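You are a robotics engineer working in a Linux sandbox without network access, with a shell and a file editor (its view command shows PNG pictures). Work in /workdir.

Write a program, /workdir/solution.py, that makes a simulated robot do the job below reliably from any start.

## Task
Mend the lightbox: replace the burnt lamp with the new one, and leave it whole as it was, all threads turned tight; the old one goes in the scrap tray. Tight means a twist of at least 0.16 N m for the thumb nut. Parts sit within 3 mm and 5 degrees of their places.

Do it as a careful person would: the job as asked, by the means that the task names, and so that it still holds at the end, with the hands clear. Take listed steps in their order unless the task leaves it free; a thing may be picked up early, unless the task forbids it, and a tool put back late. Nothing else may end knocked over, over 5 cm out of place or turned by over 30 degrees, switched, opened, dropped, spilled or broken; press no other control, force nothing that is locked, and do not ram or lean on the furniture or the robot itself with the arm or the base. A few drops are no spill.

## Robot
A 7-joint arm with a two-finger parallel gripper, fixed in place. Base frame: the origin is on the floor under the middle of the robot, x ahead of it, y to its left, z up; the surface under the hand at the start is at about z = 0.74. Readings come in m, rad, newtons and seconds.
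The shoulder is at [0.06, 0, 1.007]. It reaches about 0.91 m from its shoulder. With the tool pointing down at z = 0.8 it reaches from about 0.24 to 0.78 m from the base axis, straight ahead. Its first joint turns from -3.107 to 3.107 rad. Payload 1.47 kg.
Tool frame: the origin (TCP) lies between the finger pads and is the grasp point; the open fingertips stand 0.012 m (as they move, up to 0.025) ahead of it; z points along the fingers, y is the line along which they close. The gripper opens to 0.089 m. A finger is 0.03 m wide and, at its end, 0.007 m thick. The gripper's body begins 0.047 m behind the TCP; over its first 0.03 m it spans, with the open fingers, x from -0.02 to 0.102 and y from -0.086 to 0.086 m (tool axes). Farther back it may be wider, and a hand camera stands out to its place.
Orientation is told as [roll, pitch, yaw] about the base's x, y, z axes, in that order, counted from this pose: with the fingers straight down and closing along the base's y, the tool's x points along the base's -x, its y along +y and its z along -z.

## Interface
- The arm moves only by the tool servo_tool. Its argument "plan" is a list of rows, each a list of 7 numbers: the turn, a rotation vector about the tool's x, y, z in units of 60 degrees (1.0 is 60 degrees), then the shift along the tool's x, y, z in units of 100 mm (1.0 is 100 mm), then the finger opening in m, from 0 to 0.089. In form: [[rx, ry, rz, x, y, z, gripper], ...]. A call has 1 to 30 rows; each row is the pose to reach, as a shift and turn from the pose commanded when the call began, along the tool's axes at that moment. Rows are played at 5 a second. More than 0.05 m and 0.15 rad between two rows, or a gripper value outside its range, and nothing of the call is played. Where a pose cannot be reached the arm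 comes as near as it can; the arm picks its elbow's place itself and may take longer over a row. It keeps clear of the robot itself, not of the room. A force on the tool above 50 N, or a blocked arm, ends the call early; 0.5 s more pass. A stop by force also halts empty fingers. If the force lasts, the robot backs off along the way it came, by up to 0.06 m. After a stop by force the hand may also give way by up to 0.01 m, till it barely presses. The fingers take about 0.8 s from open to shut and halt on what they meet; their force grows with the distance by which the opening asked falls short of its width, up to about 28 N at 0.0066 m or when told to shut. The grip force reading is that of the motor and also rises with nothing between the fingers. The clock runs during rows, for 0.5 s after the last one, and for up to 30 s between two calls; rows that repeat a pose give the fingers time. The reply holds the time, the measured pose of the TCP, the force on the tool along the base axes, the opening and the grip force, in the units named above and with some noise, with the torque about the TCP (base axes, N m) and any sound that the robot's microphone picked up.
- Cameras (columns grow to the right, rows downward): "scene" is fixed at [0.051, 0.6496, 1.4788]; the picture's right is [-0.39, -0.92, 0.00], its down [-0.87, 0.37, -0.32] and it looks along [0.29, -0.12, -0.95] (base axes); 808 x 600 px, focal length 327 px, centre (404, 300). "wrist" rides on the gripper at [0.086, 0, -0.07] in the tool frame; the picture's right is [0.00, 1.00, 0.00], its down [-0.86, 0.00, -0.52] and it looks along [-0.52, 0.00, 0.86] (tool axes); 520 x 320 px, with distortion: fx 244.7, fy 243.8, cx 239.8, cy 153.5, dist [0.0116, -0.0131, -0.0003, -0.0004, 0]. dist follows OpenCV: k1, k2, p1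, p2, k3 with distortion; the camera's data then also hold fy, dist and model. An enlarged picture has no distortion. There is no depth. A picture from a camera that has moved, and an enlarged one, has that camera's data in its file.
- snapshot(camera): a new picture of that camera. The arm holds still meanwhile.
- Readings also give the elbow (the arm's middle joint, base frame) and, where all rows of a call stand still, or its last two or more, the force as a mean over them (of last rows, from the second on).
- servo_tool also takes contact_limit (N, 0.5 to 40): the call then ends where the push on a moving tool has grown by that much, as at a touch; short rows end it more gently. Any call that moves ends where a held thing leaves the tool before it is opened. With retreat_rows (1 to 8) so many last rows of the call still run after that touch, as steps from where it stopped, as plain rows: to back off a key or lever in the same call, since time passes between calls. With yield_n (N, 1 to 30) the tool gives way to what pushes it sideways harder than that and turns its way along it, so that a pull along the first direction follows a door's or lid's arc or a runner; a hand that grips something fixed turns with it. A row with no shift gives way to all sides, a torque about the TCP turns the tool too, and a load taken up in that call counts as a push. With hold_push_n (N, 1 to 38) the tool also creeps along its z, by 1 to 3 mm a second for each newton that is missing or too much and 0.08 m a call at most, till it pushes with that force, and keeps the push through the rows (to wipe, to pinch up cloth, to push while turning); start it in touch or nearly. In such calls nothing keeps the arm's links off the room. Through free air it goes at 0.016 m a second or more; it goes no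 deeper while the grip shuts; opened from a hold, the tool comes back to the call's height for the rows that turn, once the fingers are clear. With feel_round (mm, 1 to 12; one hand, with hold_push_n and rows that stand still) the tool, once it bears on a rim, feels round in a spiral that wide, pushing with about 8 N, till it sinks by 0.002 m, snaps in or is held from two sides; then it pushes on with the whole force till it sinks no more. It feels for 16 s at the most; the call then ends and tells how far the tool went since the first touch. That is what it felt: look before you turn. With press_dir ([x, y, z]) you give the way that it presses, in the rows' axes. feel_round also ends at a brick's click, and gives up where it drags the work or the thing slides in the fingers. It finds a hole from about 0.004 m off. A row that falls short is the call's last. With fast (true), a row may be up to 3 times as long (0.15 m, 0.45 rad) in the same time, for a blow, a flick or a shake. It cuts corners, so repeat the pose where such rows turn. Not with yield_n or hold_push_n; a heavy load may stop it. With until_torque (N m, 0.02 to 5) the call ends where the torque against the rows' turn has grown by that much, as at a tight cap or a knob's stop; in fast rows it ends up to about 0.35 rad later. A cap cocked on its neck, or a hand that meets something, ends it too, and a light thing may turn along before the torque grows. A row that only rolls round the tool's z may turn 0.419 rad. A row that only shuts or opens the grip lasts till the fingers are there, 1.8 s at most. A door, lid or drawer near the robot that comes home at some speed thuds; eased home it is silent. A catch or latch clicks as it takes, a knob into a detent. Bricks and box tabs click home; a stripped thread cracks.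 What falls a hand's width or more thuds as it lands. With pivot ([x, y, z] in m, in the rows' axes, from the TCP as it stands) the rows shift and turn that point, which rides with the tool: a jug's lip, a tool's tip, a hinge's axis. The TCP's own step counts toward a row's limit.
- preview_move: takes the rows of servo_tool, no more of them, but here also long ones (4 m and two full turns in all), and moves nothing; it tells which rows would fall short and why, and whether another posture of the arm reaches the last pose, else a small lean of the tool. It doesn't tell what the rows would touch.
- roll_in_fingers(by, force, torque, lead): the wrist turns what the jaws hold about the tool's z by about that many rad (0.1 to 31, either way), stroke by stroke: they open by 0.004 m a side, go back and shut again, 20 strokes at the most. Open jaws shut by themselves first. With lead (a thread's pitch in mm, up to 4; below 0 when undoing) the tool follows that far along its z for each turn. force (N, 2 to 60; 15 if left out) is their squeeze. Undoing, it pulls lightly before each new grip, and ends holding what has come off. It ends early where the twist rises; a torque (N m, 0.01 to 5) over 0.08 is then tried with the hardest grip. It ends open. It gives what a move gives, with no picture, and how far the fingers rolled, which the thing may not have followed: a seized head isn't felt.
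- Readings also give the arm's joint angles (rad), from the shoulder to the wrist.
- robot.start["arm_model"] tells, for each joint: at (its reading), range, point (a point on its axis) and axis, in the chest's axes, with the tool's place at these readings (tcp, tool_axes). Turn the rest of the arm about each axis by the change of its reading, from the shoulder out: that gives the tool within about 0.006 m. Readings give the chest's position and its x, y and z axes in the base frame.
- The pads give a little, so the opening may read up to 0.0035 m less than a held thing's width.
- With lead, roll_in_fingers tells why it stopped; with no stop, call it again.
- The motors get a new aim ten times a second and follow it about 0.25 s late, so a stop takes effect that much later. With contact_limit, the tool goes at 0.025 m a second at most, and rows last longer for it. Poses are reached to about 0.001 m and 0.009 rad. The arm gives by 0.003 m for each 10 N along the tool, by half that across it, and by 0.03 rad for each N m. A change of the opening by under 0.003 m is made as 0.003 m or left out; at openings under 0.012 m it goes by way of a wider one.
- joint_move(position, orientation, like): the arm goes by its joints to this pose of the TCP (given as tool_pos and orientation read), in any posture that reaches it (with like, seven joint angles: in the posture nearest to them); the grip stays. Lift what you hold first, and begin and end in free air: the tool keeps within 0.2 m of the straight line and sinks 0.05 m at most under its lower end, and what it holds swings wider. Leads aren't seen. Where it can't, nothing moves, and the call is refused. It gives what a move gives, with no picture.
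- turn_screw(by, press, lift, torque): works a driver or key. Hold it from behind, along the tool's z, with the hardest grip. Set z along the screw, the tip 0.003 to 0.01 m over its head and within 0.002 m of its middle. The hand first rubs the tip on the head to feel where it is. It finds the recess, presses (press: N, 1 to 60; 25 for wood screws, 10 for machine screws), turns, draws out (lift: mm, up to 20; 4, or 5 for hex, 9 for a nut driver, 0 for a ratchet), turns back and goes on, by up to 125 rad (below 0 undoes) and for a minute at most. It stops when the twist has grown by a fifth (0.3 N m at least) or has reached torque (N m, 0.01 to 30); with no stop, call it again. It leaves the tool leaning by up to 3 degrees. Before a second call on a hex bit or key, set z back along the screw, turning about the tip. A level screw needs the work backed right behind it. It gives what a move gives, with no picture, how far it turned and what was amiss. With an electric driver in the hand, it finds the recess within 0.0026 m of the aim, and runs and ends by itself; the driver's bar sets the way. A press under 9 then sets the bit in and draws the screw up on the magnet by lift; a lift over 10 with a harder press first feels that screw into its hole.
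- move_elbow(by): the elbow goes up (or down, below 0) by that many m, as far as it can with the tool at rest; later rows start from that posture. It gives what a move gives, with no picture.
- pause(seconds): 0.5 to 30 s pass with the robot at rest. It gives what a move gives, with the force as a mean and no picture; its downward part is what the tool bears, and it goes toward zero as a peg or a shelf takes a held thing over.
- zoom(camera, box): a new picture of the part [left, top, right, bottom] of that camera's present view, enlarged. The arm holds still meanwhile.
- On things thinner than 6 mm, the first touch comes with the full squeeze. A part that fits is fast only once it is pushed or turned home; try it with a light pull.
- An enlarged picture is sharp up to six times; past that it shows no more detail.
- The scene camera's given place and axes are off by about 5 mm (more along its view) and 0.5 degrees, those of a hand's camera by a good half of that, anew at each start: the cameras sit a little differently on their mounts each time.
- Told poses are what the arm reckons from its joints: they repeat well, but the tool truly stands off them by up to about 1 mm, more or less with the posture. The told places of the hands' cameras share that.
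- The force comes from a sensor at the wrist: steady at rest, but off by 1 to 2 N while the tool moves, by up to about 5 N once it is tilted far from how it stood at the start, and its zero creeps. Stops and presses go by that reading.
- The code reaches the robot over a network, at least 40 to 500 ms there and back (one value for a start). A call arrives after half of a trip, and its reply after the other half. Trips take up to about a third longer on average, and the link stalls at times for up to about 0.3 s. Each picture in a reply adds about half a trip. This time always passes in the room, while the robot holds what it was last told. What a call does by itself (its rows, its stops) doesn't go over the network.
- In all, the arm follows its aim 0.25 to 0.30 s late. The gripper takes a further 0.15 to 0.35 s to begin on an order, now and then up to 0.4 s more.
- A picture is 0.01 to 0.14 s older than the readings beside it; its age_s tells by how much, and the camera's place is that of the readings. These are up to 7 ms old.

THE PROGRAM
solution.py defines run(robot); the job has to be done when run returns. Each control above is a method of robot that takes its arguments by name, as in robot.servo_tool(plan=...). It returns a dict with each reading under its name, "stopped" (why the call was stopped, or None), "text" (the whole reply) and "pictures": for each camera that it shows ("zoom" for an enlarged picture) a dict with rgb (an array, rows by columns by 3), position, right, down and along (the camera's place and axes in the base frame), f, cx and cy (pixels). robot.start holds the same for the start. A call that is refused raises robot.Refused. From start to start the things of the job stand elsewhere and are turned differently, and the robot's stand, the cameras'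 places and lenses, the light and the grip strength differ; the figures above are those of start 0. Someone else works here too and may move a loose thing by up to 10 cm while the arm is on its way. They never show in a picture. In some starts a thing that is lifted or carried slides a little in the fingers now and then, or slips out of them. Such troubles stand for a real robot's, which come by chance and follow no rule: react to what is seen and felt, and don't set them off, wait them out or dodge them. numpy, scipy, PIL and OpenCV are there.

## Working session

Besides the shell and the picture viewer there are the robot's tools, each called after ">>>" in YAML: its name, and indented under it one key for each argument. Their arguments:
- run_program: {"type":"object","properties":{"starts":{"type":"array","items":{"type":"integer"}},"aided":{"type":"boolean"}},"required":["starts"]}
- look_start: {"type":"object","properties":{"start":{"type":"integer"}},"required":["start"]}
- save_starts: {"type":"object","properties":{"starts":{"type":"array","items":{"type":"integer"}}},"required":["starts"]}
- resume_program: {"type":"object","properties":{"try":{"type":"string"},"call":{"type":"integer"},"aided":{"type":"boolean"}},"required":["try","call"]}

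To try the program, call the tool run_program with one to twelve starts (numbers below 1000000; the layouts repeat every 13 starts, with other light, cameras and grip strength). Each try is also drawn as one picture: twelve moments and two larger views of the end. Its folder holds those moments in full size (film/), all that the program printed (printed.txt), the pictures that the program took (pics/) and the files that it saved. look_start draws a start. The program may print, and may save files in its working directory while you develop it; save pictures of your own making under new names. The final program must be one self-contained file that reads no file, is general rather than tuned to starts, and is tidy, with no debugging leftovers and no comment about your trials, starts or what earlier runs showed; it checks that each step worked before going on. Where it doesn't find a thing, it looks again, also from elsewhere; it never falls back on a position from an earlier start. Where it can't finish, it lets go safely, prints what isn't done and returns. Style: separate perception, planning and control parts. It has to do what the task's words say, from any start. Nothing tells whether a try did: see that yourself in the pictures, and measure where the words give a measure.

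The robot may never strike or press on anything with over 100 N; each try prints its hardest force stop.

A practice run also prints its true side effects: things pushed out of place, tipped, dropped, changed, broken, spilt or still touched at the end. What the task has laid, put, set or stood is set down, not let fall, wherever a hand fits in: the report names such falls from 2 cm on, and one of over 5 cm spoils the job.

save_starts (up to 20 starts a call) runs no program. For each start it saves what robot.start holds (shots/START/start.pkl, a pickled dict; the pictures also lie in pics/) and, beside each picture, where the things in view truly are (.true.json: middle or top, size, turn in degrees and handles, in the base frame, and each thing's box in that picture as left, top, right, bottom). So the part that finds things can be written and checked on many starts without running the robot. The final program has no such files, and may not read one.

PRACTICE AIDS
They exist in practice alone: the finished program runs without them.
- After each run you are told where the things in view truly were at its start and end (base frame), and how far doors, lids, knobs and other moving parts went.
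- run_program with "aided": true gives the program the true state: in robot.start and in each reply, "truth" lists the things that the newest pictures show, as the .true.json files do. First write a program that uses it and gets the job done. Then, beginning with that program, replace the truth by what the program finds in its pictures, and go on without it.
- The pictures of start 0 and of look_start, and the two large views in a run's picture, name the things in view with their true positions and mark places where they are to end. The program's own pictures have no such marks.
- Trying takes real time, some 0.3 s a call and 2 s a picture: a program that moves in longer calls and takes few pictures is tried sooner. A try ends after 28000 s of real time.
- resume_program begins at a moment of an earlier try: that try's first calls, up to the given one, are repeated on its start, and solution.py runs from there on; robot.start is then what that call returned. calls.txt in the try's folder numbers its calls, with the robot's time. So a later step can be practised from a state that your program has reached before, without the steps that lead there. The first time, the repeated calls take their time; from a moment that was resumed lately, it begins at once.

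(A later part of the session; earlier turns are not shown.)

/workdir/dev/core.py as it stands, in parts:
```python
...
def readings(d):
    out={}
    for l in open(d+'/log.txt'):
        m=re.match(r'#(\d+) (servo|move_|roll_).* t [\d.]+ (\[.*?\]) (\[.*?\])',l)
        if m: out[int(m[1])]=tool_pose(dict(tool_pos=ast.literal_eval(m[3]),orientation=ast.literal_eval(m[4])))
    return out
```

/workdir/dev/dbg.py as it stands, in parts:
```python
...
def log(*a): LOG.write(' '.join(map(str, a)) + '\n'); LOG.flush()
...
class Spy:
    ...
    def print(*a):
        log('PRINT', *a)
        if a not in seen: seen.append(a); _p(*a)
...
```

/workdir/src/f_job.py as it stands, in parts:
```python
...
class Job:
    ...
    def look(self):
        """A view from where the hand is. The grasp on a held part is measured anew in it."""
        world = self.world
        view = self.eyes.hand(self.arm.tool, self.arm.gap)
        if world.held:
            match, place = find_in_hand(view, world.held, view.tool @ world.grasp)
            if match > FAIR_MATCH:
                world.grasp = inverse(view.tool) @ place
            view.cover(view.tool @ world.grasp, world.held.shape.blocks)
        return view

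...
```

```bash
cd /workdir && cat > dev/lg.py <<'E'
"""lg.py RUN FROM TO [v]: compact log between call numbers; v also lists moves."""
import sys,re,glob
d=glob.glob('/workdir/runs/%s'%sys.argv[1].replace('_','_start'))[0]; a,b=int(sys.argv[2]),int(sys.argv[3]); v=len(sys.argv)>4
n=0; last={}
for l in open(d+'/log.txt'):
    l=l.rstrip(); m=re.match(r'#(\d+)',l)
    if m: n=int(m[1])
    if l.startswith('    T '):
        items=[x.strip() for x in l[6:].split(';')]; cur=set(items)
        new=[x for x in items if x not in last]; last.update({x:1 for x in items})
        if a<=n<=b and new: print(n,'T','; '.join(new).replace(' 0.',' .'))
        continue
    if not a<=n<=b or 'aimerr' in l or l.startswith('> look') or l.startswith('> square') or 'snap' in l or l.startswith('PRINT'): continue
    if m:
        if v:
            k=re.match(r'#\d+ (\w+) (\d+) (\{.*\})? ?t \S+ (\[.*?\]) (\[.*?\]) F (\[.*?\]) M (\[.*?\]) g (\S+) \S+ q3,7 \S+ (\S+) ?(.*)',l)
            print(n,k[1][0]+k[2],re.sub(r"[{}' ]|contact_limi|until_",'',k[3] or ''),k[4].replace(' ','').replace('0.','.'),'F'+k[6].replace(' ',''),'M'+k[7].replace(' ','').replace('0.','.'),k[8],re.sub(r': the force on.*','',k[10])[:90])
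        continue
    l=re.sub(r'\s+',' ',l).replace("'","").replace(', ]',']').replace(' 0.',' .').replace('(0.','(.')
    if l.startswith(' = find_in_hand'): continue
    print(n,re.sub(r' \S+s ?$','',l))
E
grep -n '^!!' runs/018_start{0,1,3,4,5,7,8,10,11}/log.txt | awk -F: '{k=$1; if(c[k]++<2) print}' | cut -c1-100 | while IFS=: read f n rest; do echo $f $(head -$n $f | grep -o '^#[0-9]*' | tail -1) $rest; done | awk '!s[$1 $2]++'; python dev/lg.py 018_1 165 250
```

```text
runs/018_start0/log.txt #288 !! insert the thumb nut does not go on
runs/018_start1/log.txt #212 !! insert the new lamp does not go on
runs/018_start3/log.txt #331 !! tighten the nut does not get tight
runs/018_start4/log.txt #331 !! tighten the nut does not get tight
runs/018_start5/log.txt #276 !! insert the thumb nut does not go on
runs/018_start7/log.txt #176 !! locate it slipped out of the fingers
runs/018_start8/log.txt #229 !! insert the sign face does not go on
runs/018_start10/log.txt #130 !! set_down the face frame found no level footing
runs/018_start11/log.txt #291 !! insert the thumb nut does not go on
165 > let_go [(.5699 .3811 .7407 y-50.00 t0.00)]
167 > locate [new lamp]
169 T new la .570 .379 .750 130 0
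169  = find_near new lamp .012 .81 (.5691 .3805 .7406 y-49.97 t0.01)
169 > reach_down [new lamp, (.5743 .3744 .7742 y-49.97 t0.00)]
172 > lift [new lamp, (-0.0080 .0000 .0335 y-0.00 t0.00)]
173 > insert [new lamp]
173 > locate [lightbox, ]
175 T new la .722 .125 .816 125 0
175  = fast .76 [ .9 .2 .3 -0. . -0.6]
175  = slid .81 [ -3.5 -0.5 -0.5 . 154.6 -0.4]
175  = find_near lightbox .012 .92 (.6296 .1011 .7408 y159.92 t0.09)
176  settled [-1.4 1.7 1.1 3. -2. 2.7]
176 > slide_on [(.6362 .0985 .7779 y-20.05 t0.00)]
178 > locate [lightbox, ]
180 T new la .683 .021 .818 -166 0
180  = fast .97 [ .2 -0. .2 . -0. -0.8]
180  = find_near lightbox .012 .92 (.6289 .1010 .7410 y159.82 t0.09)
181  settled [-0.9 1. -0.5 3. -0. 3.7]
181 > slide_on [(.6353 .0984 .7777 y-20.10 t0.00)]
184  settled [-0.5 .4 .1 3. -0. 3.7]
184 > slide_on [(.6368 .0979 .7777 y-20.10 t0.00)]
188  settled [-0.1 -0.4 .2 -4. 5. -3.3]
188 > slide_on [(.6338 .0990 .7777 y-20.10 t0.00)]
192  settled [-1.2 -0.5 -0.4 -0. -5. -0.3]
192 > slide_on [(.6359 .0999 .7777 y-20.10 t0.00)]
195  settled [-0.4 .1 .9 -0. -5. -0.3]
195 > slide_on [(.6348 .0969 .7777 y-20.10 t0.00)]
197 > locate [lightbox, ]
199 T lightb .629 .100 .768 -20 0; new la .684 .021 .817 -166 0
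199  = fast .97 [ . . .1 . -0. -0.2]
199  = find_near lightbox .012 .9 (.6282 .1007 .7410 y159.83 t0.10)
200  settled [ .3 1.1 -0.1 -3. 3. .3]
200 > slide_on [(.6367 .0992 .7776 y-20.07 t0.00)]
203  settled [-0.2 .1 .4 4. -3. .3]
203 > slide_on [(.6325 .0973 .7776 y-20.07 t0.00)]
206  settled [-0.8 .3 .2 -3. 4. .3]
206 > slide_on [(.6356 .0962 .7776 y-20.07 t0.00)]
210  settled [-0.1 .2 -0.2 -2. 2. -2.7]
210 > slide_on [(.6337 .1003 .7776 y-20.07 t0.00)]
212 !! insert the new lamp does not go on
212 !! install the new lamp does not go on
212 > install [new lamp]
212 > remove [new lamp]
212 > park []
212 > set_down [(.5682 .3807 .7407 y-50.00 t0.00)]
214 T new la .568 .381 .766 130 0
214  = fast .97 [ . -0. .1 . -0. .3]
215 > let_go [(.5682 .3807 .7407 y-50.00 t0.00)]
217 > fetch [new lamp, (.6282 .1007 .7447 y159.83 t0.00)]
217 > locate [new lamp]
219 T new la .568 .381 .750 130 0
219  = find_near new lamp .012 .95 (.5671 .3816 .7409 y-49.69 t0.01)
219 > reach_down [new lamp, (.5723 .3755 .7742 y-49.69 t0.00)]
222 > lift [new lamp, (-0.0080 .0000 .0335 y-0.00 t0.00)]
223 > insert [new lamp]
223 > locate [lightbox, ]
225 T new la .720 .125 .817 125 0
225  = fast .65 [ .2 .1 .4 -0. . -0.3]
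225  = slid .76 [ .1 .1 .6 -0. 5. -0.7]
225  = find_near lightbox .012 .92 (.6281 .1004 .7407 y159.86 t0.08)
226  settled [-0.5 .5 .9 -0. -2. -0.7]
226 > slide_on [(.6354 .0976 .7778 y-20.13 t0.00)]
230 > let_go [(.6281 .1004 .7447 y-20.14 t0.00)]
232 > check_seat [new lamp]
232 > locate [lightbox]
234 T new la .628 .100 .754 160 0
234  = find_near lightbox .012 .94 (.6280 .1006 .7407 y159.84 t0.03)
234  = check .97 [-0.3 .2 1.1 -0.7 -0.1 .1]
234 > install [sign face]
234 > fetch [sign face, (.6280 .1006 .7567 y159.84 t0.00)]
234 > locate [sign face]
236  = find_near sign face .012 1.0 (.6900 -0.0485 .7413 y149.79 t0.05)
236 > reach_down [sign face, (.7142 -0.0626 .7667 y-30.21 t0.00)]
239 > lift [sign face, (-0.0280 .0000 .0260 y180.00 t0.00)]
240 > insert [sign face]
240 > locate [lightbox, ]
242 T sign f .623 .007 .823 14 0
242  = fast .93 [-1.4 -0.1 .9 -0. . .2]
242  = find_near lightbox .012 .88 (.6279 .1005 .7409 y159.79 t0.02)
243  settled [-0.9 .5 .4 . . -0.3]
243 > slide_on [(.6529 .0912 .7818 y-20.22 t0.00)]
245 > locate [lightbox, ]
247 T sign f .623 .007 .824 14 0
247  = fast .92 [-0.1 -0. .3 -0. . .1]
247  = find_near lightbox .012 .87 (.6275 .1006 .7410 y159.79 t0.02)
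248  settled [-1.2 . -0.6 5.1 2. 2.6]
248 > slide_on [(.6524 .0913 .7815 y-20.23 t0.00)]
```

```bash
cd /workdir; wc -l src/*.py; cat src/a_basics.py src/b_models.py
```

```text
   86 src/a_basics.py
  205 src/b_models.py
  384 src/c_perception.py
  293 src/d_planning.py
  137 src/e_control.py
  497 src/f_job.py
 1602 total
"""Mend the lightbox: open it, swap the burnt lamp for the new one, close it and tighten it.

The file has five parts: the models of the things, perception (pictures to poses), planning
(grasps, paths and free places), control (the arm and its touch) and the job that joins them.
Poses are 4x4 matrices in the base frame; lengths are in metres and angles in radians.
"""
import copy
import itertools

import cv2
import numpy as np
from scipy.spatial.transform import Rotation

inverse = np.linalg.inv
norm = np.linalg.norm
UP = np.array([0.0, 0.0, 1.0])


def pose(position=(0, 0, 0), turn=(0, 0, 0)):
    """The pose with this position and rotation vector."""
    result = np.eye(4)
    result[:3, :3] = Rotation.from_rotvec(np.array(turn, float)).as_matrix()
    result[:3, 3] = position
    return result


def flat(x=0.0, y=0.0, z=0.0, yaw=0.0):
    """The pose of a thing that lies level."""
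    c, s = np.cos(yaw), np.sin(yaw)
    return np.array([[c, -s, 0, x], [s, c, 0, y], [0, 0, 1, z], [0, 0, 0, 1]], float)


def tool_pose(reading):
    """The tool's pose in one of the robot's readings."""
    result = pose(reading['tool_pos'])
    result[:3, :3] = Rotation.from_euler('xyz', reading['orientation']).as_matrix() @ np.diag([-1, 1, -1])
    return result


def raised(place, height):
    return flat(z=height) @ place


def at_height(place, z):
    return raised(place, z - place[2, 3])


def levelled(place, z):
    return flat(place[0, 3], place[1, 3], z, yaw_of(place))


def mean_pose(places):
    places = np.array(places)
    return pose(places[:, :3, 3].mean(0), Rotation.from_matrix(places[:, :3, :3]).mean().as_rotvec())


def carried(place, points):
    """Points given in the frame of `place`, expressed in the frame that `place` is given in."""
    return np.asarray(points) @ place[:3, :3].T + place[:3, 3]


def turn_of(place):
    return Rotation.from_matrix(place[:3, :3]).as_rotvec()


def yaw_of(place):
    return np.arctan2(place[1, 0], place[0, 0])


def tilt_of(place):
    return np.arccos(min(1.0, abs(place[2, 2])))


def apart(first, second):
    """The horizontal distance between two poses."""
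    return norm(first[:2, 3] - second[:2, 3])


def wrap(angle):
    return (angle + np.pi) % (2 * np.pi) - np.pi


def ramp(value, start, end):
    return np.clip((value - start) / (end - start), 0.0, 1.0)


# ---------------------------------------------------------------------------------------------
# Models: the shapes of the parts and of the hand
# ---------------------------------------------------------------------------------------------

class Shape:
    """What can be seen of a thing, in a frame whose origin is the middle of its underside.

    edges:  rows of point (3), direction (3), the radius of the rod whose side the edge is (signed,
            else 0) and 1 where the edge shows from straight above.
    blocks: the low and high corners of the solid boxes that hide edges.
    paint:  pairs of a colour's name and the points that have this colour.
    """

    def __init__(self, edges=(), blocks=(), paint=()):
        self.edges = np.reshape(edges, (-1, 8)).astype(float)
        self.blocks = np.reshape(blocks, (-1, 2, 3)).astype(float)
        self.paint = list(paint)

    def __add__(self, other):
        return Shape(np.vstack([self.edges, other.edges]), np.vstack([self.blocks, other.blocks]),
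                     self.paint + other.paint)

    def at(self, x=0.0, z=0.0):
        shift = np.array([x, 0.0, z])
        return Shape(self.edges + np.r_[shift, np.zeros(5)], self.blocks + shift,
                     [(colour, points + shift) for colour, points in self.paint])

    def hidden(self, points, eye):
        """Which of the points a block hides from the eye."""
        if not len(self.blocks):
            return np.zeros(len(points), bool)
        ray = (eye - points)[:, None] + 1e-9
        low = (self.blocks[:, 0] + 2e-4 - points[:, None]) / ray
        high = (self.blocks[:, 1] - 2e-4 - points[:, None]) / ray
        enters, leaves = np.minimum(low, high).max(2), np.maximum(low, high).min(2)
        return ((enters < leaves) & (leaves > 0) & (enters < 1)).any(1)


def edge(start, end, upper=True, radius=0.0):
    start, end = np.array(start, float), np.array(end, float)
    length = norm(end - start)
    count = int(np.clip(length / 0.003, 3, 24))
    return Shape([[*(start + (end - start) * part), *((end - start) / length), radius, upper]
                  for part in (np.arange(count) + 1) / (count + 1)])


def outline(x, y, z, upper=True):
    corners = [(x, y, z), (-x, y, z), (-x, -y, z), (x, -y, z)]
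    return sum((edge(corners[i - 1], corners[i], upper) for i in range(4)), Shape())


def ring(radius, z, count):
    turns = np.linspace(0, 2 * np.pi, count, endpoint=False)
    return Shape([[radius * c, radius * s, z, -s, c, 0, 0, 1]
                  for c, s in zip(np.cos(turns), np.sin(turns))])


def rod(radius, low, high):
    return sum((edge((0, 0, low), (0, 0, high), False, side) for side in (radius, -radius)), Shape())


def block(x, y, low, high):
    return Shape(blocks=[[(-x, -y, low), (x, y, high)]])


def bar(x, y, low, high):
    return block(x, y, low, high) + outline(x, y, high) + outline(x, y, low, False)


def walls(x, y, inner_x, inner_y, low, high):
    """A bar with a rectangular opening through it."""
    blocks = [[(-x, -y, low), (-inner_x, y, high)], [(inner_x, -y, low), (x, y, high)],
              [(-x, -y, low), (x, -inner_y, high)], [(-x, inner_y, low), (x, y, high)]]
    return (Shape(blocks=blocks) + outline(x, y, high) + outline(x, y, low, False)
            + outline(inner_x, inner_y, high))


def pair(shape, x):
    return shape.at(x) + shape.at(-x)


def lattice(x, y, z, along, across):
    return np.array(list(itertools.product(np.linspace(-x, x, along), np.linspace(-y, y, across), [z])))


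def painted(colour, *points):
    return Shape(paint=[(colour, np.vstack(points))])


STUD_X, STUD_TOP, PIN_TOP = 0.106, 0.056, 0.015
LAMP_SEAT, FACE_SEAT, FRAME_SEAT, NUT_SEAT = 0.004, 0.016, 0.034, 0.044
THREAD_LENGTH, THREAD_PITCH = 0.006, 0.001
TRAY_FLOOR = 0.004

STUD = rod(0.003, FACE_SEAT, STUD_TOP - 0.002) + block(0.002, 0.002, FACE_SEAT, STUD_TOP)
HOUSING = (bar(0.142, 0.032, 0, LAMP_SEAT) + walls(0.120, 0.024, 0.090, 0.021, LAMP_SEAT, FACE_SEAT)
           + outline(0.090, 0.021, LAMP_SEAT, False) + pair(ring(0.0024, LAMP_SEAT, 6), 0.132) + pair(STUD, STUD_X))
NEW_LAMP = bar(0.075, 0.009, 0, 0.020) + painted('white', lattice(0.068, 0.006, 0.020, 10, 2))
BURNT_LAMP = bar(0.075, 0.009, 0, 0.020) + painted('brown', lattice(0.070, 0.007, 0.020, 10, 2))
FACE = (bar(0.120, 0.026, 0, 0.018) + outline(0.0897, 0.0217, 0.018) + pair(ring(0.0032, 0.018, 8), STUD_X)
        + painted('red', lattice(0.082, 0.0175, 0.018, 12, 2), lattice(0.078, 0, 0.018, 2, 1))
        + painted('white', lattice(0.106, 0.016, 0.018, 2, 2)))
FRAME = (walls(0.122, 0.0278, 0.0882, 0.020, 0, 0.010) + pair(ring(0.0032, 0.010, 8), STUD_X)
         + painted('dark', lattice(0.106, 0.018, 0.010, 2, 2), lattice(0.080, 0.024, 0.010, 6, 2)))
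NUT = (ring(0.0127, 0.014, 24) + ring(0.0035, 0.014, 12) + rod(0.013, 0.004, 0.014)
       + block(0.012, 0.005, 0.002, 0.014) + block(0.005, 0.012, 0.002, 0.014) + block(0.009, 0.009, 0.002, 0.014))
TRAY = (Shape(blocks=walls(0.100, 0.045, 0.096, 0.041, 0, 0.025).blocks) + outline(0.100, 0.045, 0.025)
        + painted('blue', lattice(0.090, 0.035, 0.025, 8, 4))
        + painted('other than blue', lattice(0.135, 0.025, 0.025, 2, 3), lattice(0.070, 0.075, 0.025, 4, 2)))

WIDE_OPEN = 0.089
FINGERS_DOWN = np.diag([1.0, -1.0, -1.0, 1.0])


def tip_depth(gap):
    """How far the fingertips stand ahead of the tool's origin at this opening."""
    return np.interp(gap, [0.026, 0.040, 0.056, 0.070, WIDE_OPEN], [0.0245, 0.0235, 0.0215, 0.0185, 0.012])


def finger_blocks(gap):
    y, z = gap / 2, tip_depth(gap)
    one = np.array([[(-0.015, y, z - 0.055), (0.015, y + 0.007, z)],
                    [(-0.015, y, z - 0.055), (0.015, y + 0.011, z - 0.018)],
                    [(-0.016, y + 0.004, z - 0.070), (0.016, y + 0.022, z - 0.042)]])
    return np.vstack([one, np.sort(one * [1, -1, 1], axis=1)])


def finger_points(gap):
    return np.array([point for low, high in finger_blocks(gap) for point in
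                     itertools.product(np.linspace(low[0], high[0], 5), (low[1], high[1]), [high[2]])])


HAND_BODY = np.vstack([lattice(0.061, 0.086, -0.047, 6, 9) + [0.041, 0, 0]]
                      + [lattice(0.050, 0.050, z, 3, 3) for z in (-0.09, -0.13, -0.17, -0.21)])


class Thing:
    """A thing of the job and where it is.

    size:  its length, width and height.
    grip:  how high above its underside the fingertips are when they hold it.
    shift: how far off its middle it is held, so that the hand's camera sees one end.
    seat:  its place in the housing's frame.
    entry: how far it slides down its studs or pins.
    """

    def __init__(self, name, shape, size, grip=0.0, shift=0.0, seat=None, entry=0.0):
        self.name, self.shape, self.size = name, shape, np.array(size)
        self.grip, self.shift, self.seat, self.entry = grip, shift, seat, entry
        self.round = size[0] == size[1]
        self.place = None
        self.seated = False

    def footprint(self, margin=0.0, z=0.0):
        x, y = self.size[:2] / 2 + margin
        return lattice(x, y, z, 2 + int(x / 0.015), 2 + int(y / 0.015))

    def distance(self, points):
        """How far the points are from its footprint, seen from above."""
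        local = carried(inverse(self.place), points)[..., :2]
        return norm(np.maximum(abs(local) - self.size[:2] / 2, 0), axis=-1)


class World:
    """What is known about the things, the table and the hand's load."""

    def __init__(self):
        lamp = dict(size=(0.150, 0.018, 0.020), grip=0.009, shift=0.008, seat=flat(z=LAMP_SEAT),
                    entry=PIN_TOP - LAMP_SEAT)
        self.burnt = Thing('burnt lamp', BURNT_LAMP, **lamp)
        self.lamp = Thing('new lamp', NEW_LAMP, **lamp)
        self.face = Thing('sign face', FACE, (0.240, 0.052, 0.018), 0.004, 0.028, flat(z=FACE_SEAT),
                          STUD_TOP - FACE_SEAT)
        self.frame = Thing('face frame', FRAME, (0.244, 0.056, 0.010), 0.002, 0.028, flat(z=FRAME_SEAT),
                           STUD_TOP - FRAME_SEAT)
        self.nuts = [Thing('thumb nut', NUT, (0.026, 0.026, 0.014), 0.003, 0.0, flat(x, z=NUT_SEAT),
                           STUD_TOP - NUT_SEAT) for x in (STUD_X, -STUD_X)]
        self.parts = [self.burnt, self.lamp, self.face, self.frame, *self.nuts]
        self.tray = Thing('scrap tray', TRAY, (0.200, 0.090, 0.025))
        self.box = Thing('lightbox', HOUSING, (0.284, 0.064, 0.058))
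        self.table = None
        self.level = 0.74
        self.held = None
        self.grasp = None
        for part in self.parts:
            self.set_seated(part, part is not self.lamp)

    def set_seated(self, part, seated):
        part.seated = seated
        self.box.shape = sum((each.shape.at(each.seat[0, 3], each.seat[2, 3])
                              for each in self.parts if each.seated), HOUSING)

    def set_place(self, thing, place):
        thing.place = place
        if thing is self.box:
            for part in self.parts:
                if part.seated:
                    part.place = place @ part.seat

    def lying(self, but=None):
        """The things that lie on the table, as far as their places are known."""
        return [thing for thing in (self.box, self.tray, *self.parts)
                if thing.place is not None and not thing.seated and thing not in (self.held, but)]
```

```bash
cd /workdir; cat src/c_perception.py
```

```text
# ---------------------------------------------------------------------------------------------
# Perception: from pictures to poses
# ---------------------------------------------------------------------------------------------

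class View:
    """One picture and its camera."""

    def __init__(self, picture, correction, grey=None):
        self.rgb = np.float32(picture['rgb'][..., :3])
        self.told = pose(picture['position'])
        axes = np.column_stack([picture['right'], picture['down'], picture['along']])
        self.told[:3, :3] = Rotation.from_matrix(axes).as_matrix()
        self.camera = self.told @ correction
        self.focal = np.array([picture['f'], picture.get('fy', picture['f'])])
        self.centre = np.array([picture['cx'], picture['cy']])
        self.lens = picture.get('dist', np.zeros(5))
        self.grey = self.usual_grey() if grey is None else grey
        self.open = np.zeros(self.rgb.shape[:2], np.uint8)
        self.open[3:-3, 3:-3] = 1

    def usual_grey(self):
        pixels = self.rgb[::4, ::4].reshape(-1, 3)
        plain = (pixels.max(1) < 1.25 * pixels.min(1)) & (abs(pixels.mean(1) - 120) < 55)
        return np.median(pixels[plain], 0) if plain.sum() > 50 else np.full(3, 120.0)

    def project(self, points, camera=None):
        local = carried(inverse(self.camera if camera is None else camera), points)
        depth = np.maximum(local[..., 2], 1e-3)
        x, y = np.clip(local[..., 0] / depth, -9, 9), np.clip(local[..., 1] / depth, -9, 9)
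        k1, k2, p1, p2, k3 = self.lens
        r2 = np.minimum(x * x + y * y, 2.5)
        gain = 1 + r2 * (k1 + r2 * (k2 + r2 * k3))
        bent = np.stack([x * gain + 2 * p1 * x * y + p2 * (r2 + 2 * x * x),
                         y * gain + 2 * p2 * x * y + p1 * (r2 + 2 * y * y)], -1)
        return bent * self.focal + self.centre

    def cover(self, place, blocks, margin=2):
        """Leaves out the part of the picture that these blocks take up, and `margin` pixels round it."""
        for low, high in blocks:
            corners = carried(place, list(itertools.product(*zip(low, high))))
            hull = cv2.convexHull(np.int32(np.round(self.project(corners))))
            cv2.fillConvexPoly(self.open, hull, 0)
            cv2.polylines(self.open, [hull], True, 0, 2 * margin + 1)

    def read(self, pixels):
        """The colours at a two-dimensional array of pixel places."""
        return cv2.remap(self.rgb, np.float32(pixels), None, cv2.INTER_LINEAR, borderMode=cv2.BORDER_REPLICATE)

    def shows(self, pixels):
        rows, columns = self.open.shape
        u = np.clip(np.round(pixels[..., 0]), 0, columns - 1).astype(int)
        v = np.clip(np.round(pixels[..., 1]), 0, rows - 1).astype(int)
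        return self.open[v, u] > 0

    def likeness(self, rgb, colour):
        """How well these pixel values match the named colour, from 0 to 1, the table being grey."""
        red, green, blue = np.moveaxis(np.log((rgb + 4) / (self.grey + 4)), -1, 0)
        light = (red + green + blue) / 3
        tint = np.maximum(abs(red - blue), 1.5 * abs(red - green))
        if colour == 'red':
            return ramp(red - green, 0.4, 0.7)
        if colour == 'blue':
            return ramp(blue - red, 0.3, 0.6)
        if colour == 'other than blue':
            return ramp(blue - red, 0.6, 0.3)
        if colour == 'brown':
            return ramp(red - blue, 0.2, 0.45) * ramp(red - green, 0.8, 0.6)
        if colour == 'white':
            return ramp(light, 0.1, 0.35) * ramp(tint, 0.45, 0.3)
        if colour == 'paper':
            return ramp(light, 0.22, 0.38) * ramp(tint, 0.2, 0.12)
        if colour == 'dark':
            return ramp(light, -0.1, -0.45) * ramp(tint, 0.5, 0.3)
        return ramp(tint, 0.2, 0.1) * ramp(light, -0.9, -0.65) * ramp(light, 0.42, 0.3)


def square(place, reach, cell):
    """A grid of points in the pose's x-y plane; the first index runs along x, the second along y."""
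    steps = np.arange(-round(reach / cell), round(reach / cell) + 1) * cell
    x, y = np.meshgrid(steps, steps, indexing='ij')
    return carried(place, np.stack([x, y, np.zeros_like(x)], -1))


DIRECTIONS = 8


def top_view(views, points, colours):
    """Maps over a level grid, at half its fineness: edges by direction, and the given colours."""
    size = points[::2, ::2].shape[:2]
    maps = {key: np.full(size, 0.25 * 0.01, np.float32) for key in [*range(DIRECTIONS), *colours]}
    count = np.full(size, 0.01, np.float32)
    for view in views:
        pixels = view.project(points)
        seen = np.float32(view.shows(pixels[::2, ::2]))
        if not seen.any():
            continue
        rgb = cv2.GaussianBlur(view.read(pixels), (0, 0), 0.7)
        gx, gy = np.gradient(rgb, axis=(0, 1))
        scale = 3 * (rgb.mean(2) + 30) ** 2
        xx, xy, yy = [cv2.blur((a * b).sum(2) / scale, (3, 3)) for a, b in ((gx, gx), (gx, gy), (gy, gy))]
        for k in range(DIRECTIONS):
            c, s = np.cos(k * np.pi / DIRECTIONS), np.sin(k * np.pi / DIRECTIONS)
            along = np.maximum(c * c * xx + 2 * c * s * xy + s * s * yy, 0)
            sharp = np.maximum(np.sqrt(np.maximum(xx + yy - along, 0)) - np.sqrt(along), 0)[::2, ::2]
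            maps[k] += seen * sharp ** 2 / (sharp ** 2 + 0.018 ** 2)
        for colour in colours:
            maps[colour] += seen * view.likeness(rgb[::2, ::2], colour)
        count += seen
    return {key: total / count for key, total in maps.items()}


def candidates(views, shape, around, reach, cell, turns, count):
    """The best matches of the shape among the poses shifted and turned in the plane of `around`."""
    edges = shape.edges[(shape.edges[:, 7] > 0) & ~shape.hidden(shape.edges[:, :3], 10 * UP)]
    edges = edges[::1 + len(edges) // 200]
    lengthwise = abs(edges[:, 3]) > 0.99
    paint = [(colour, spots[~shape.hidden(spots, 10 * UP)]) for colour, spots in shape.paint]
    paint = [(colour, spots) for colour, spots in paint if len(spots)]
    points = np.vstack([edges[:, :3]] + [spots for _, spots in paint])
    colours = [colour for colour, spots in paint for _ in spots]
    share = min(0.5, 1.5 * lengthwise.mean())
    weights = np.concatenate([np.where(lengthwise, share / lengthwise.sum(), (1 - share) / (~lengthwise).sum())]
                             + [np.full(len(spots), 0.7 / len(spots) / len(paint)) for _, spots in paint])
    heights = np.round(points[:, 2], 4)
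    inner, border = round(reach / cell), int(norm(points[:, :2], axis=1).max() / cell) + 2
    maps = {z: top_view(views, square(around @ flat(z=z), (inner + border) * cell, cell / 2), set(colours))
            for z in set(heights)}
    side = 2 * inner + 1
    best, best_turn = np.zeros((side, side), np.float32), np.zeros((side, side))
    for turn in turns:
        starts = border + np.round(carried(flat(yaw=turn), points)[:, :2] / cell).astype(int)
        bins = np.round((np.arctan2(edges[:, 4], edges[:, 3]) + turn) * DIRECTIONS / np.pi).astype(int)
        score = np.zeros_like(best)
        for (i, j), z, key, weight in zip(starts, heights, [*(bins % DIRECTIONS), *colours], weights):
            score += float(weight) * maps[z][key][i:i + side, j:j + side]
        best_turn[score > best] = turn
        best = np.maximum(best, score)
    found = []
    while len(found) < count and best.any():
        i, j = np.unravel_index(best.argmax(), best.shape)
        found.append(around @ flat((i - inner) * cell, (j - inner) * cell, 0, best_turn[i, j]))
        cv2.circle(best, (int(j), int(i)), 3, 0, -1)
    return found


def match_edges(view, shape, place, reach):
    """Pairs the shape's visible edge points with picture edges up to `reach` pixels beside them.

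    Gives the points, the edges' normals in the picture, the pixels found, their strengths and
    which of the edges run lengthwise.
    """
    eye = carried(inverse(place), view.camera[:3, 3])
    points, along, radius = shape.edges[:, :3], shape.edges[:, 3:6], shape.edges[:, 6:7]
    aside = np.cross(along, points - eye)
    points = points + radius * aside / (norm(aside, axis=1, keepdims=True) + 1e-9)
    pixels = view.project(carried(place, points))
    along = view.project(carried(place, points + 1e-3 * along)) - pixels
    along /= norm(along, axis=1, keepdims=True) + 1e-9
    keep = view.shows(pixels) & ~shape.hidden(points, eye)
    points, pixels, along = points[keep], pixels[keep], along[keep]
    normals, lengthwise = along[:, ::-1] * [1, -1], abs(shape.edges[keep, 3]) > 0.99
    if not keep.any():
        return points, normals, pixels, np.zeros(0), lengthwise
    steps = np.arange(-reach - 1, reach + 1.1, 0.5)
    line = pixels[:, None] + steps[:, None] * normals[:, None]
    profile = sum(view.read(line + shift * along[:, None]) for shift in (-1, 0, 1)) / 3
    slope = norm(profile[:, 2:] - profile[:, :-2], axis=2)
    before, here, after = slope[:, :-2], slope[:, 1:-1], slope[:, 2:]
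    strength = here / (profile[:, 2:-2].mean(2) + 30) * (here >= before) * (here > after)
    strength = strength ** 2 / (strength ** 2 + 0.06 ** 2)
    row, peak = np.arange(len(points)), (strength * np.exp(-(steps[2:-2] / reach) ** 2)).argmax(1)
    bend = np.minimum(before - 2 * here + after, -1e-6)[row, peak]
    offset = steps[2:-2][peak] + 0.25 * np.clip((before - after)[row, peak] / bend, -1, 1)
    return points, normals, pixels + offset[:, None] * normals, strength[row, peak], lengthwise


def fit(views, shape, arrange, spreads, reaches=(5, 4, 3, 2, 2, 1.5, 1.5)):
    """The parameters, each about its spread from zero, that lay the shape's edges on the views' edges.

    arrange(parameters, number of the view) gives the poses of the shape and of that view's camera.
    """
    spreads = np.array(spreads, float)
    values = np.zeros(len(spreads))
    for reach in reaches:
        stiffness, pull = np.eye(len(values)), -values
        for number, view in enumerate(views):
            place, view.camera = arrange(values * spreads, number)
            points, normals, pixels, strength, _ = match_edges(view, shape, place, reach)

            def misses(trial):
                moved, camera = arrange(trial * spreads, number)
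                return ((view.project(carried(moved, points), camera) - pixels) * normals).sum(1)

            miss = misses(values)
            slopes = np.column_stack([(misses(values + 0.01 * step) - miss) / 0.01
                                      for step in np.eye(len(values))])
            weights = strength / (1 + (miss / (0.4 * reach)) ** 2) ** 2
            stiffness += slopes.T @ (weights[:, None] * slopes)
            pull -= slopes.T @ (weights * miss)
        values = values + np.linalg.solve(stiffness, pull)
    return values * spreads


def refine(views, shape, place, spreads, **options):
    """The pose near `place` that fits best; spreads are for its x, y, z and its turns about them."""
    cameras = [view.camera for view in views]
    change = fit(views, shape, lambda v, n: (place @ pose(v[:3], v[3:]), cameras[n]), spreads, **options)
    return place @ pose(change[:3], change[3:])


def agreement(views, shape, place):
    """How well the views bear this pose out, from 0 to 1: by the edges, ends included, and the colours."""
    sides, ends, tints = [], [], []
    for view in views:
        points, _, pixels, strength, lengthwise = match_edges(view, shape, place, 1.5)
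        support = strength * ramp(norm(pixels - view.project(carried(place, points)), axis=1), 1.4, 0.7)
        sides.extend(support[lengthwise])
        ends.extend(support[~lengthwise])
        eye = carried(inverse(place), view.camera[:3, 3])
        for colour, spots in shape.paint:
            pixels = view.project(carried(place, spots))
            pixels = pixels[view.shows(pixels) & ~shape.hidden(spots, eye)]
            if len(pixels):
                tints.extend(view.likeness(view.read(pixels[None])[0], colour))
    if len(ends) < 4 or len(sides) + len(ends) < 25:
        return 0.0
    edges = (np.mean(sides + ends) + np.mean(ends)) / 2
    return edges * ramp(np.mean(tints or [1]), 0.1, 0.4)


ON_TABLE = (0.004, 0.004, 0.0005, 0.002, 0.002, 0.04)
UNSURE_HEIGHT = (0.004, 0.004, 0.004, 0.005, 0.005, 0.04)
HELD_FAST = (0.0007, 0.001, 0.0005, 0.002, 0.0005, 0.005)
SLID_IN_HAND = (0.004, 0.001, 0.002, 0.002, 0.01, 0.005)
GOOD_MATCH, FAIR_MATCH = 0.7, 0.5


def best_match(views, shape, guesses, spreads, **options):
    """The agreement and pose of the best fit that starts from one of the guesses."""
    places = [refine(views, shape, guess, spreads, **options) for guess in guesses]
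    return max(((agreement(views, shape, place), place) for place in places), key=lambda match: match[0])


def find_near(view, thing, reach, heights=(0.0,), spreads=ON_TABLE):
    """The agreement and pose of a thing that lies within `reach` of where it was."""
    step = 0.003 / thing.size[0] * 2
    span = np.pi / 2 if reach > 0.03 else 0.1
    turns = [0.0] if thing.round else np.arange(-span, span, step)
    cell = 0.0012 if thing.round else 0.002
    guesses = [guess for height in heights for guess in
               candidates([view], thing.shape, raised(thing.place, height), reach, cell, turns, 4 if reach > 0.03 else 2)]
    return best_match([view], thing.shape, guesses, spreads)


def find_far(views, thing, around, reach):
    """The agreement and rough pose of a thing anywhere in distant views, each fitted on its own."""
    turns = [0.0] if thing.round else np.arange(0, np.pi, 0.06)
    x, y = thing.size[:2] / 2 + 0.025
    shape = thing.shape + painted('table', lattice(x, 0, 0, 2, 1), lattice(x - 0.025, y, 0, 5, 2))
    guesses = candidates(views, shape, around, reach, 0.002 if thing.round else 0.004, turns, 4)
    return max((best_match([view], thing.shape, guesses, UNSURE_HEIGHT) for view in views),
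               key=lambda match: match[0])


def find_in_hand(view, part, expected):
    """The agreement and pose of a held part: about as expected, unless it has clearly slid or pivoted."""
    fast = best_match([view], part.shape, [expected], HELD_FAST)
    if fast[0] > GOOD_MATCH + 0.1:
        return fast
    starts = [expected @ pose((0, 0, z), (0, pitch, 0)) for z in (0.002, -0.001, -0.004, -0.008)
              for pitch in ((0,) if part.round else (0, 0.06, -0.06, 0.15, -0.15))]
    guesses = [candidates([view], part.shape, start, 0.02, 0.002, [0.0], 1)[0] for start in starts]
    slid = best_match([view], part.shape, guesses, SLID_IN_HAND)
    return slid if slid[0] > max(GOOD_MATCH, fast[0] + 0.12) else fast


def calibrate(views, sightings, shape, level):
    """The hand camera's true pose in its told frame, and the place of the thing that all views show.

    The sightings are the thing's poses as each view gives them alone. None where they disagree.
    """
    rows = np.vstack([np.c_[-view.told[:3, :3], np.eye(3)[:, :2]] for view in views])
    seen = np.concatenate([place[:3, 3] - level * UP for place in sightings])
    solution = np.linalg.lstsq(rows, seen, rcond=None)[0]
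    if abs(rows @ solution - seen).max() > 0.004:
        return None
    mount, place = pose(solution[:3]), flat(*solution[3:], level, yaw_of(sightings[0]))

    def arrange(v, number):
        return place @ flat(v[6], v[7], 0, v[8]), views[number].told @ mount @ pose(v[:3], v[3:6])

    found = fit(views, shape, arrange, [0.002] * 3 + [0.005] * 3 + [0.002, 0.002, 0.01], (4, 3, 3, 2, 2, 1.5, 1.5))
    return mount @ pose(found[:3], found[3:6]), arrange(found, 0)[0]


def grey_round(view, place):
    """The table's colour in a view, taken round a thing that lies on it; None if that is out of sight."""
    turns = np.linspace(0, 2 * np.pi, 200)
    pixels = view.project(carried(place, np.c_[0.17 * np.cos(turns), 0.075 * np.sin(turns), 0 * turns]))
    pixels = pixels[view.shows(pixels)]
    return np.median(view.read(pixels[None])[0], 0) if len(pixels) > 100 else None


def disc(radius):
    return cv2.getStructuringElement(cv2.MORPH_ELLIPSE, (2 * radius + 1,) * 2)


class Table:
    """Maps of the table: the distance to anything but bare top, and to the tall standing cards."""
    CELL, REACH = 0.005, 1.2

    def __init__(self, views, level, things):
        self.points = square(flat(z=level), self.REACH, self.CELL)
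        bare_votes, votes = np.zeros((2, *self.points.shape[:2]))
        tall = np.zeros(votes.shape, np.uint8)
        for view in map(copy.deepcopy, views):
            for thing in things:
                x, y, z = thing.size / [2, 2, 1] + 0.008
                view.cover(thing.place, [[(-x, -y, 0), (x, y, z)]])
            pixels = view.project(self.points)
            seen, rgb = view.shows(pixels), cv2.blur(view.read(pixels), (2, 2))
            bare_votes += seen & (view.likeness(rgb, 'table') > 0.3)
            votes += seen
            paper = cv2.morphologyEx(np.uint8(seen & (view.likeness(rgb, 'paper') > 0.5)), cv2.MORPH_OPEN, disc(1))
            for patch in cv2.findContours(paper, cv2.RETR_EXTERNAL, cv2.CHAIN_APPROX_SIMPLE)[0]:
                if cv2.contourArea(patch) * self.CELL ** 2 > 0.006:
                    cv2.fillConvexPoly(tall, cv2.convexHull(patch), 1)
        bare = (votes > 1) & (bare_votes > 0.7 * votes)
        for thing in things:
            bare |= (thing.distance(self.points) < 0.03) & (bare_votes >= 0.7 * votes)
        bare = cv2.morphologyEx(np.uint8(bare), cv2.MORPH_CLOSE, disc(5)) > 0
        self.bare = self.signed_distance(bare & (tall == 0))
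        self.tall = self.signed_distance(tall == 0)

    def signed_distance(self, inside):
        inner, outer = (cv2.distanceTransform(np.uint8(mask), cv2.DIST_L2, 5) for mask in (inside, ~inside))
        return np.clip((inner - outer) * self.CELL, -1, 1)

    def rule_out(self, thing):
        """Notes that the table is not free where this thing would lie."""
        self.bare = np.minimum(self.bare, thing.distance(self.points))

    def at(self, grid, points):
        cells = np.clip(np.round((points[..., :2] + self.REACH) / self.CELL).astype(int), 0, len(grid) - 1)
        return grid[cells[..., 0], cells[..., 1]]


class Eyes:
    """Takes pictures and knows the cameras."""

    def __init__(self, robot):
        self.robot = robot
        self.sample = robot.start['pictures']['wrist']
        self.correction = np.eye(4)
        self.mask_margin = 12
        self.grey = None
        self.mount = inverse(tool_pose(robot.start)) @ View(self.sample, self.correction).told
        self.mounts = [self.mount]

    def correct(self, correction):
        self.correction, self.mask_margin = correction, 2

    def scene(self):
        return View(self.robot.snapshot(camera='scene')['pictures']['scene'], np.eye(4))

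    def hand(self, tool, gap):
        """A new view from the hand, with the fingers left out; its `tool` is where the hand was."""
        view = View(self.robot.snapshot(camera='wrist')['pictures']['wrist'], self.correction, self.grey)
        self.mounts.append(inverse(tool) @ view.told)
        self.mount = mean_pose(self.mounts)
        view.tool = view.told @ inverse(self.mount)
        view.cover(view.tool, finger_blocks(gap), self.mask_margin)
        return view

    def field(self, gap, world):
        """A view in the tool's own frame that tells what the fingers and their load leave in sight."""
        view = View(self.sample, self.correction)
        view.camera = self.mount @ self.correction
        view.cover(np.eye(4), finger_blocks(gap), self.mask_margin)
        if world.held:
            view.cover(world.grasp, world.held.shape.blocks)
        return view
```

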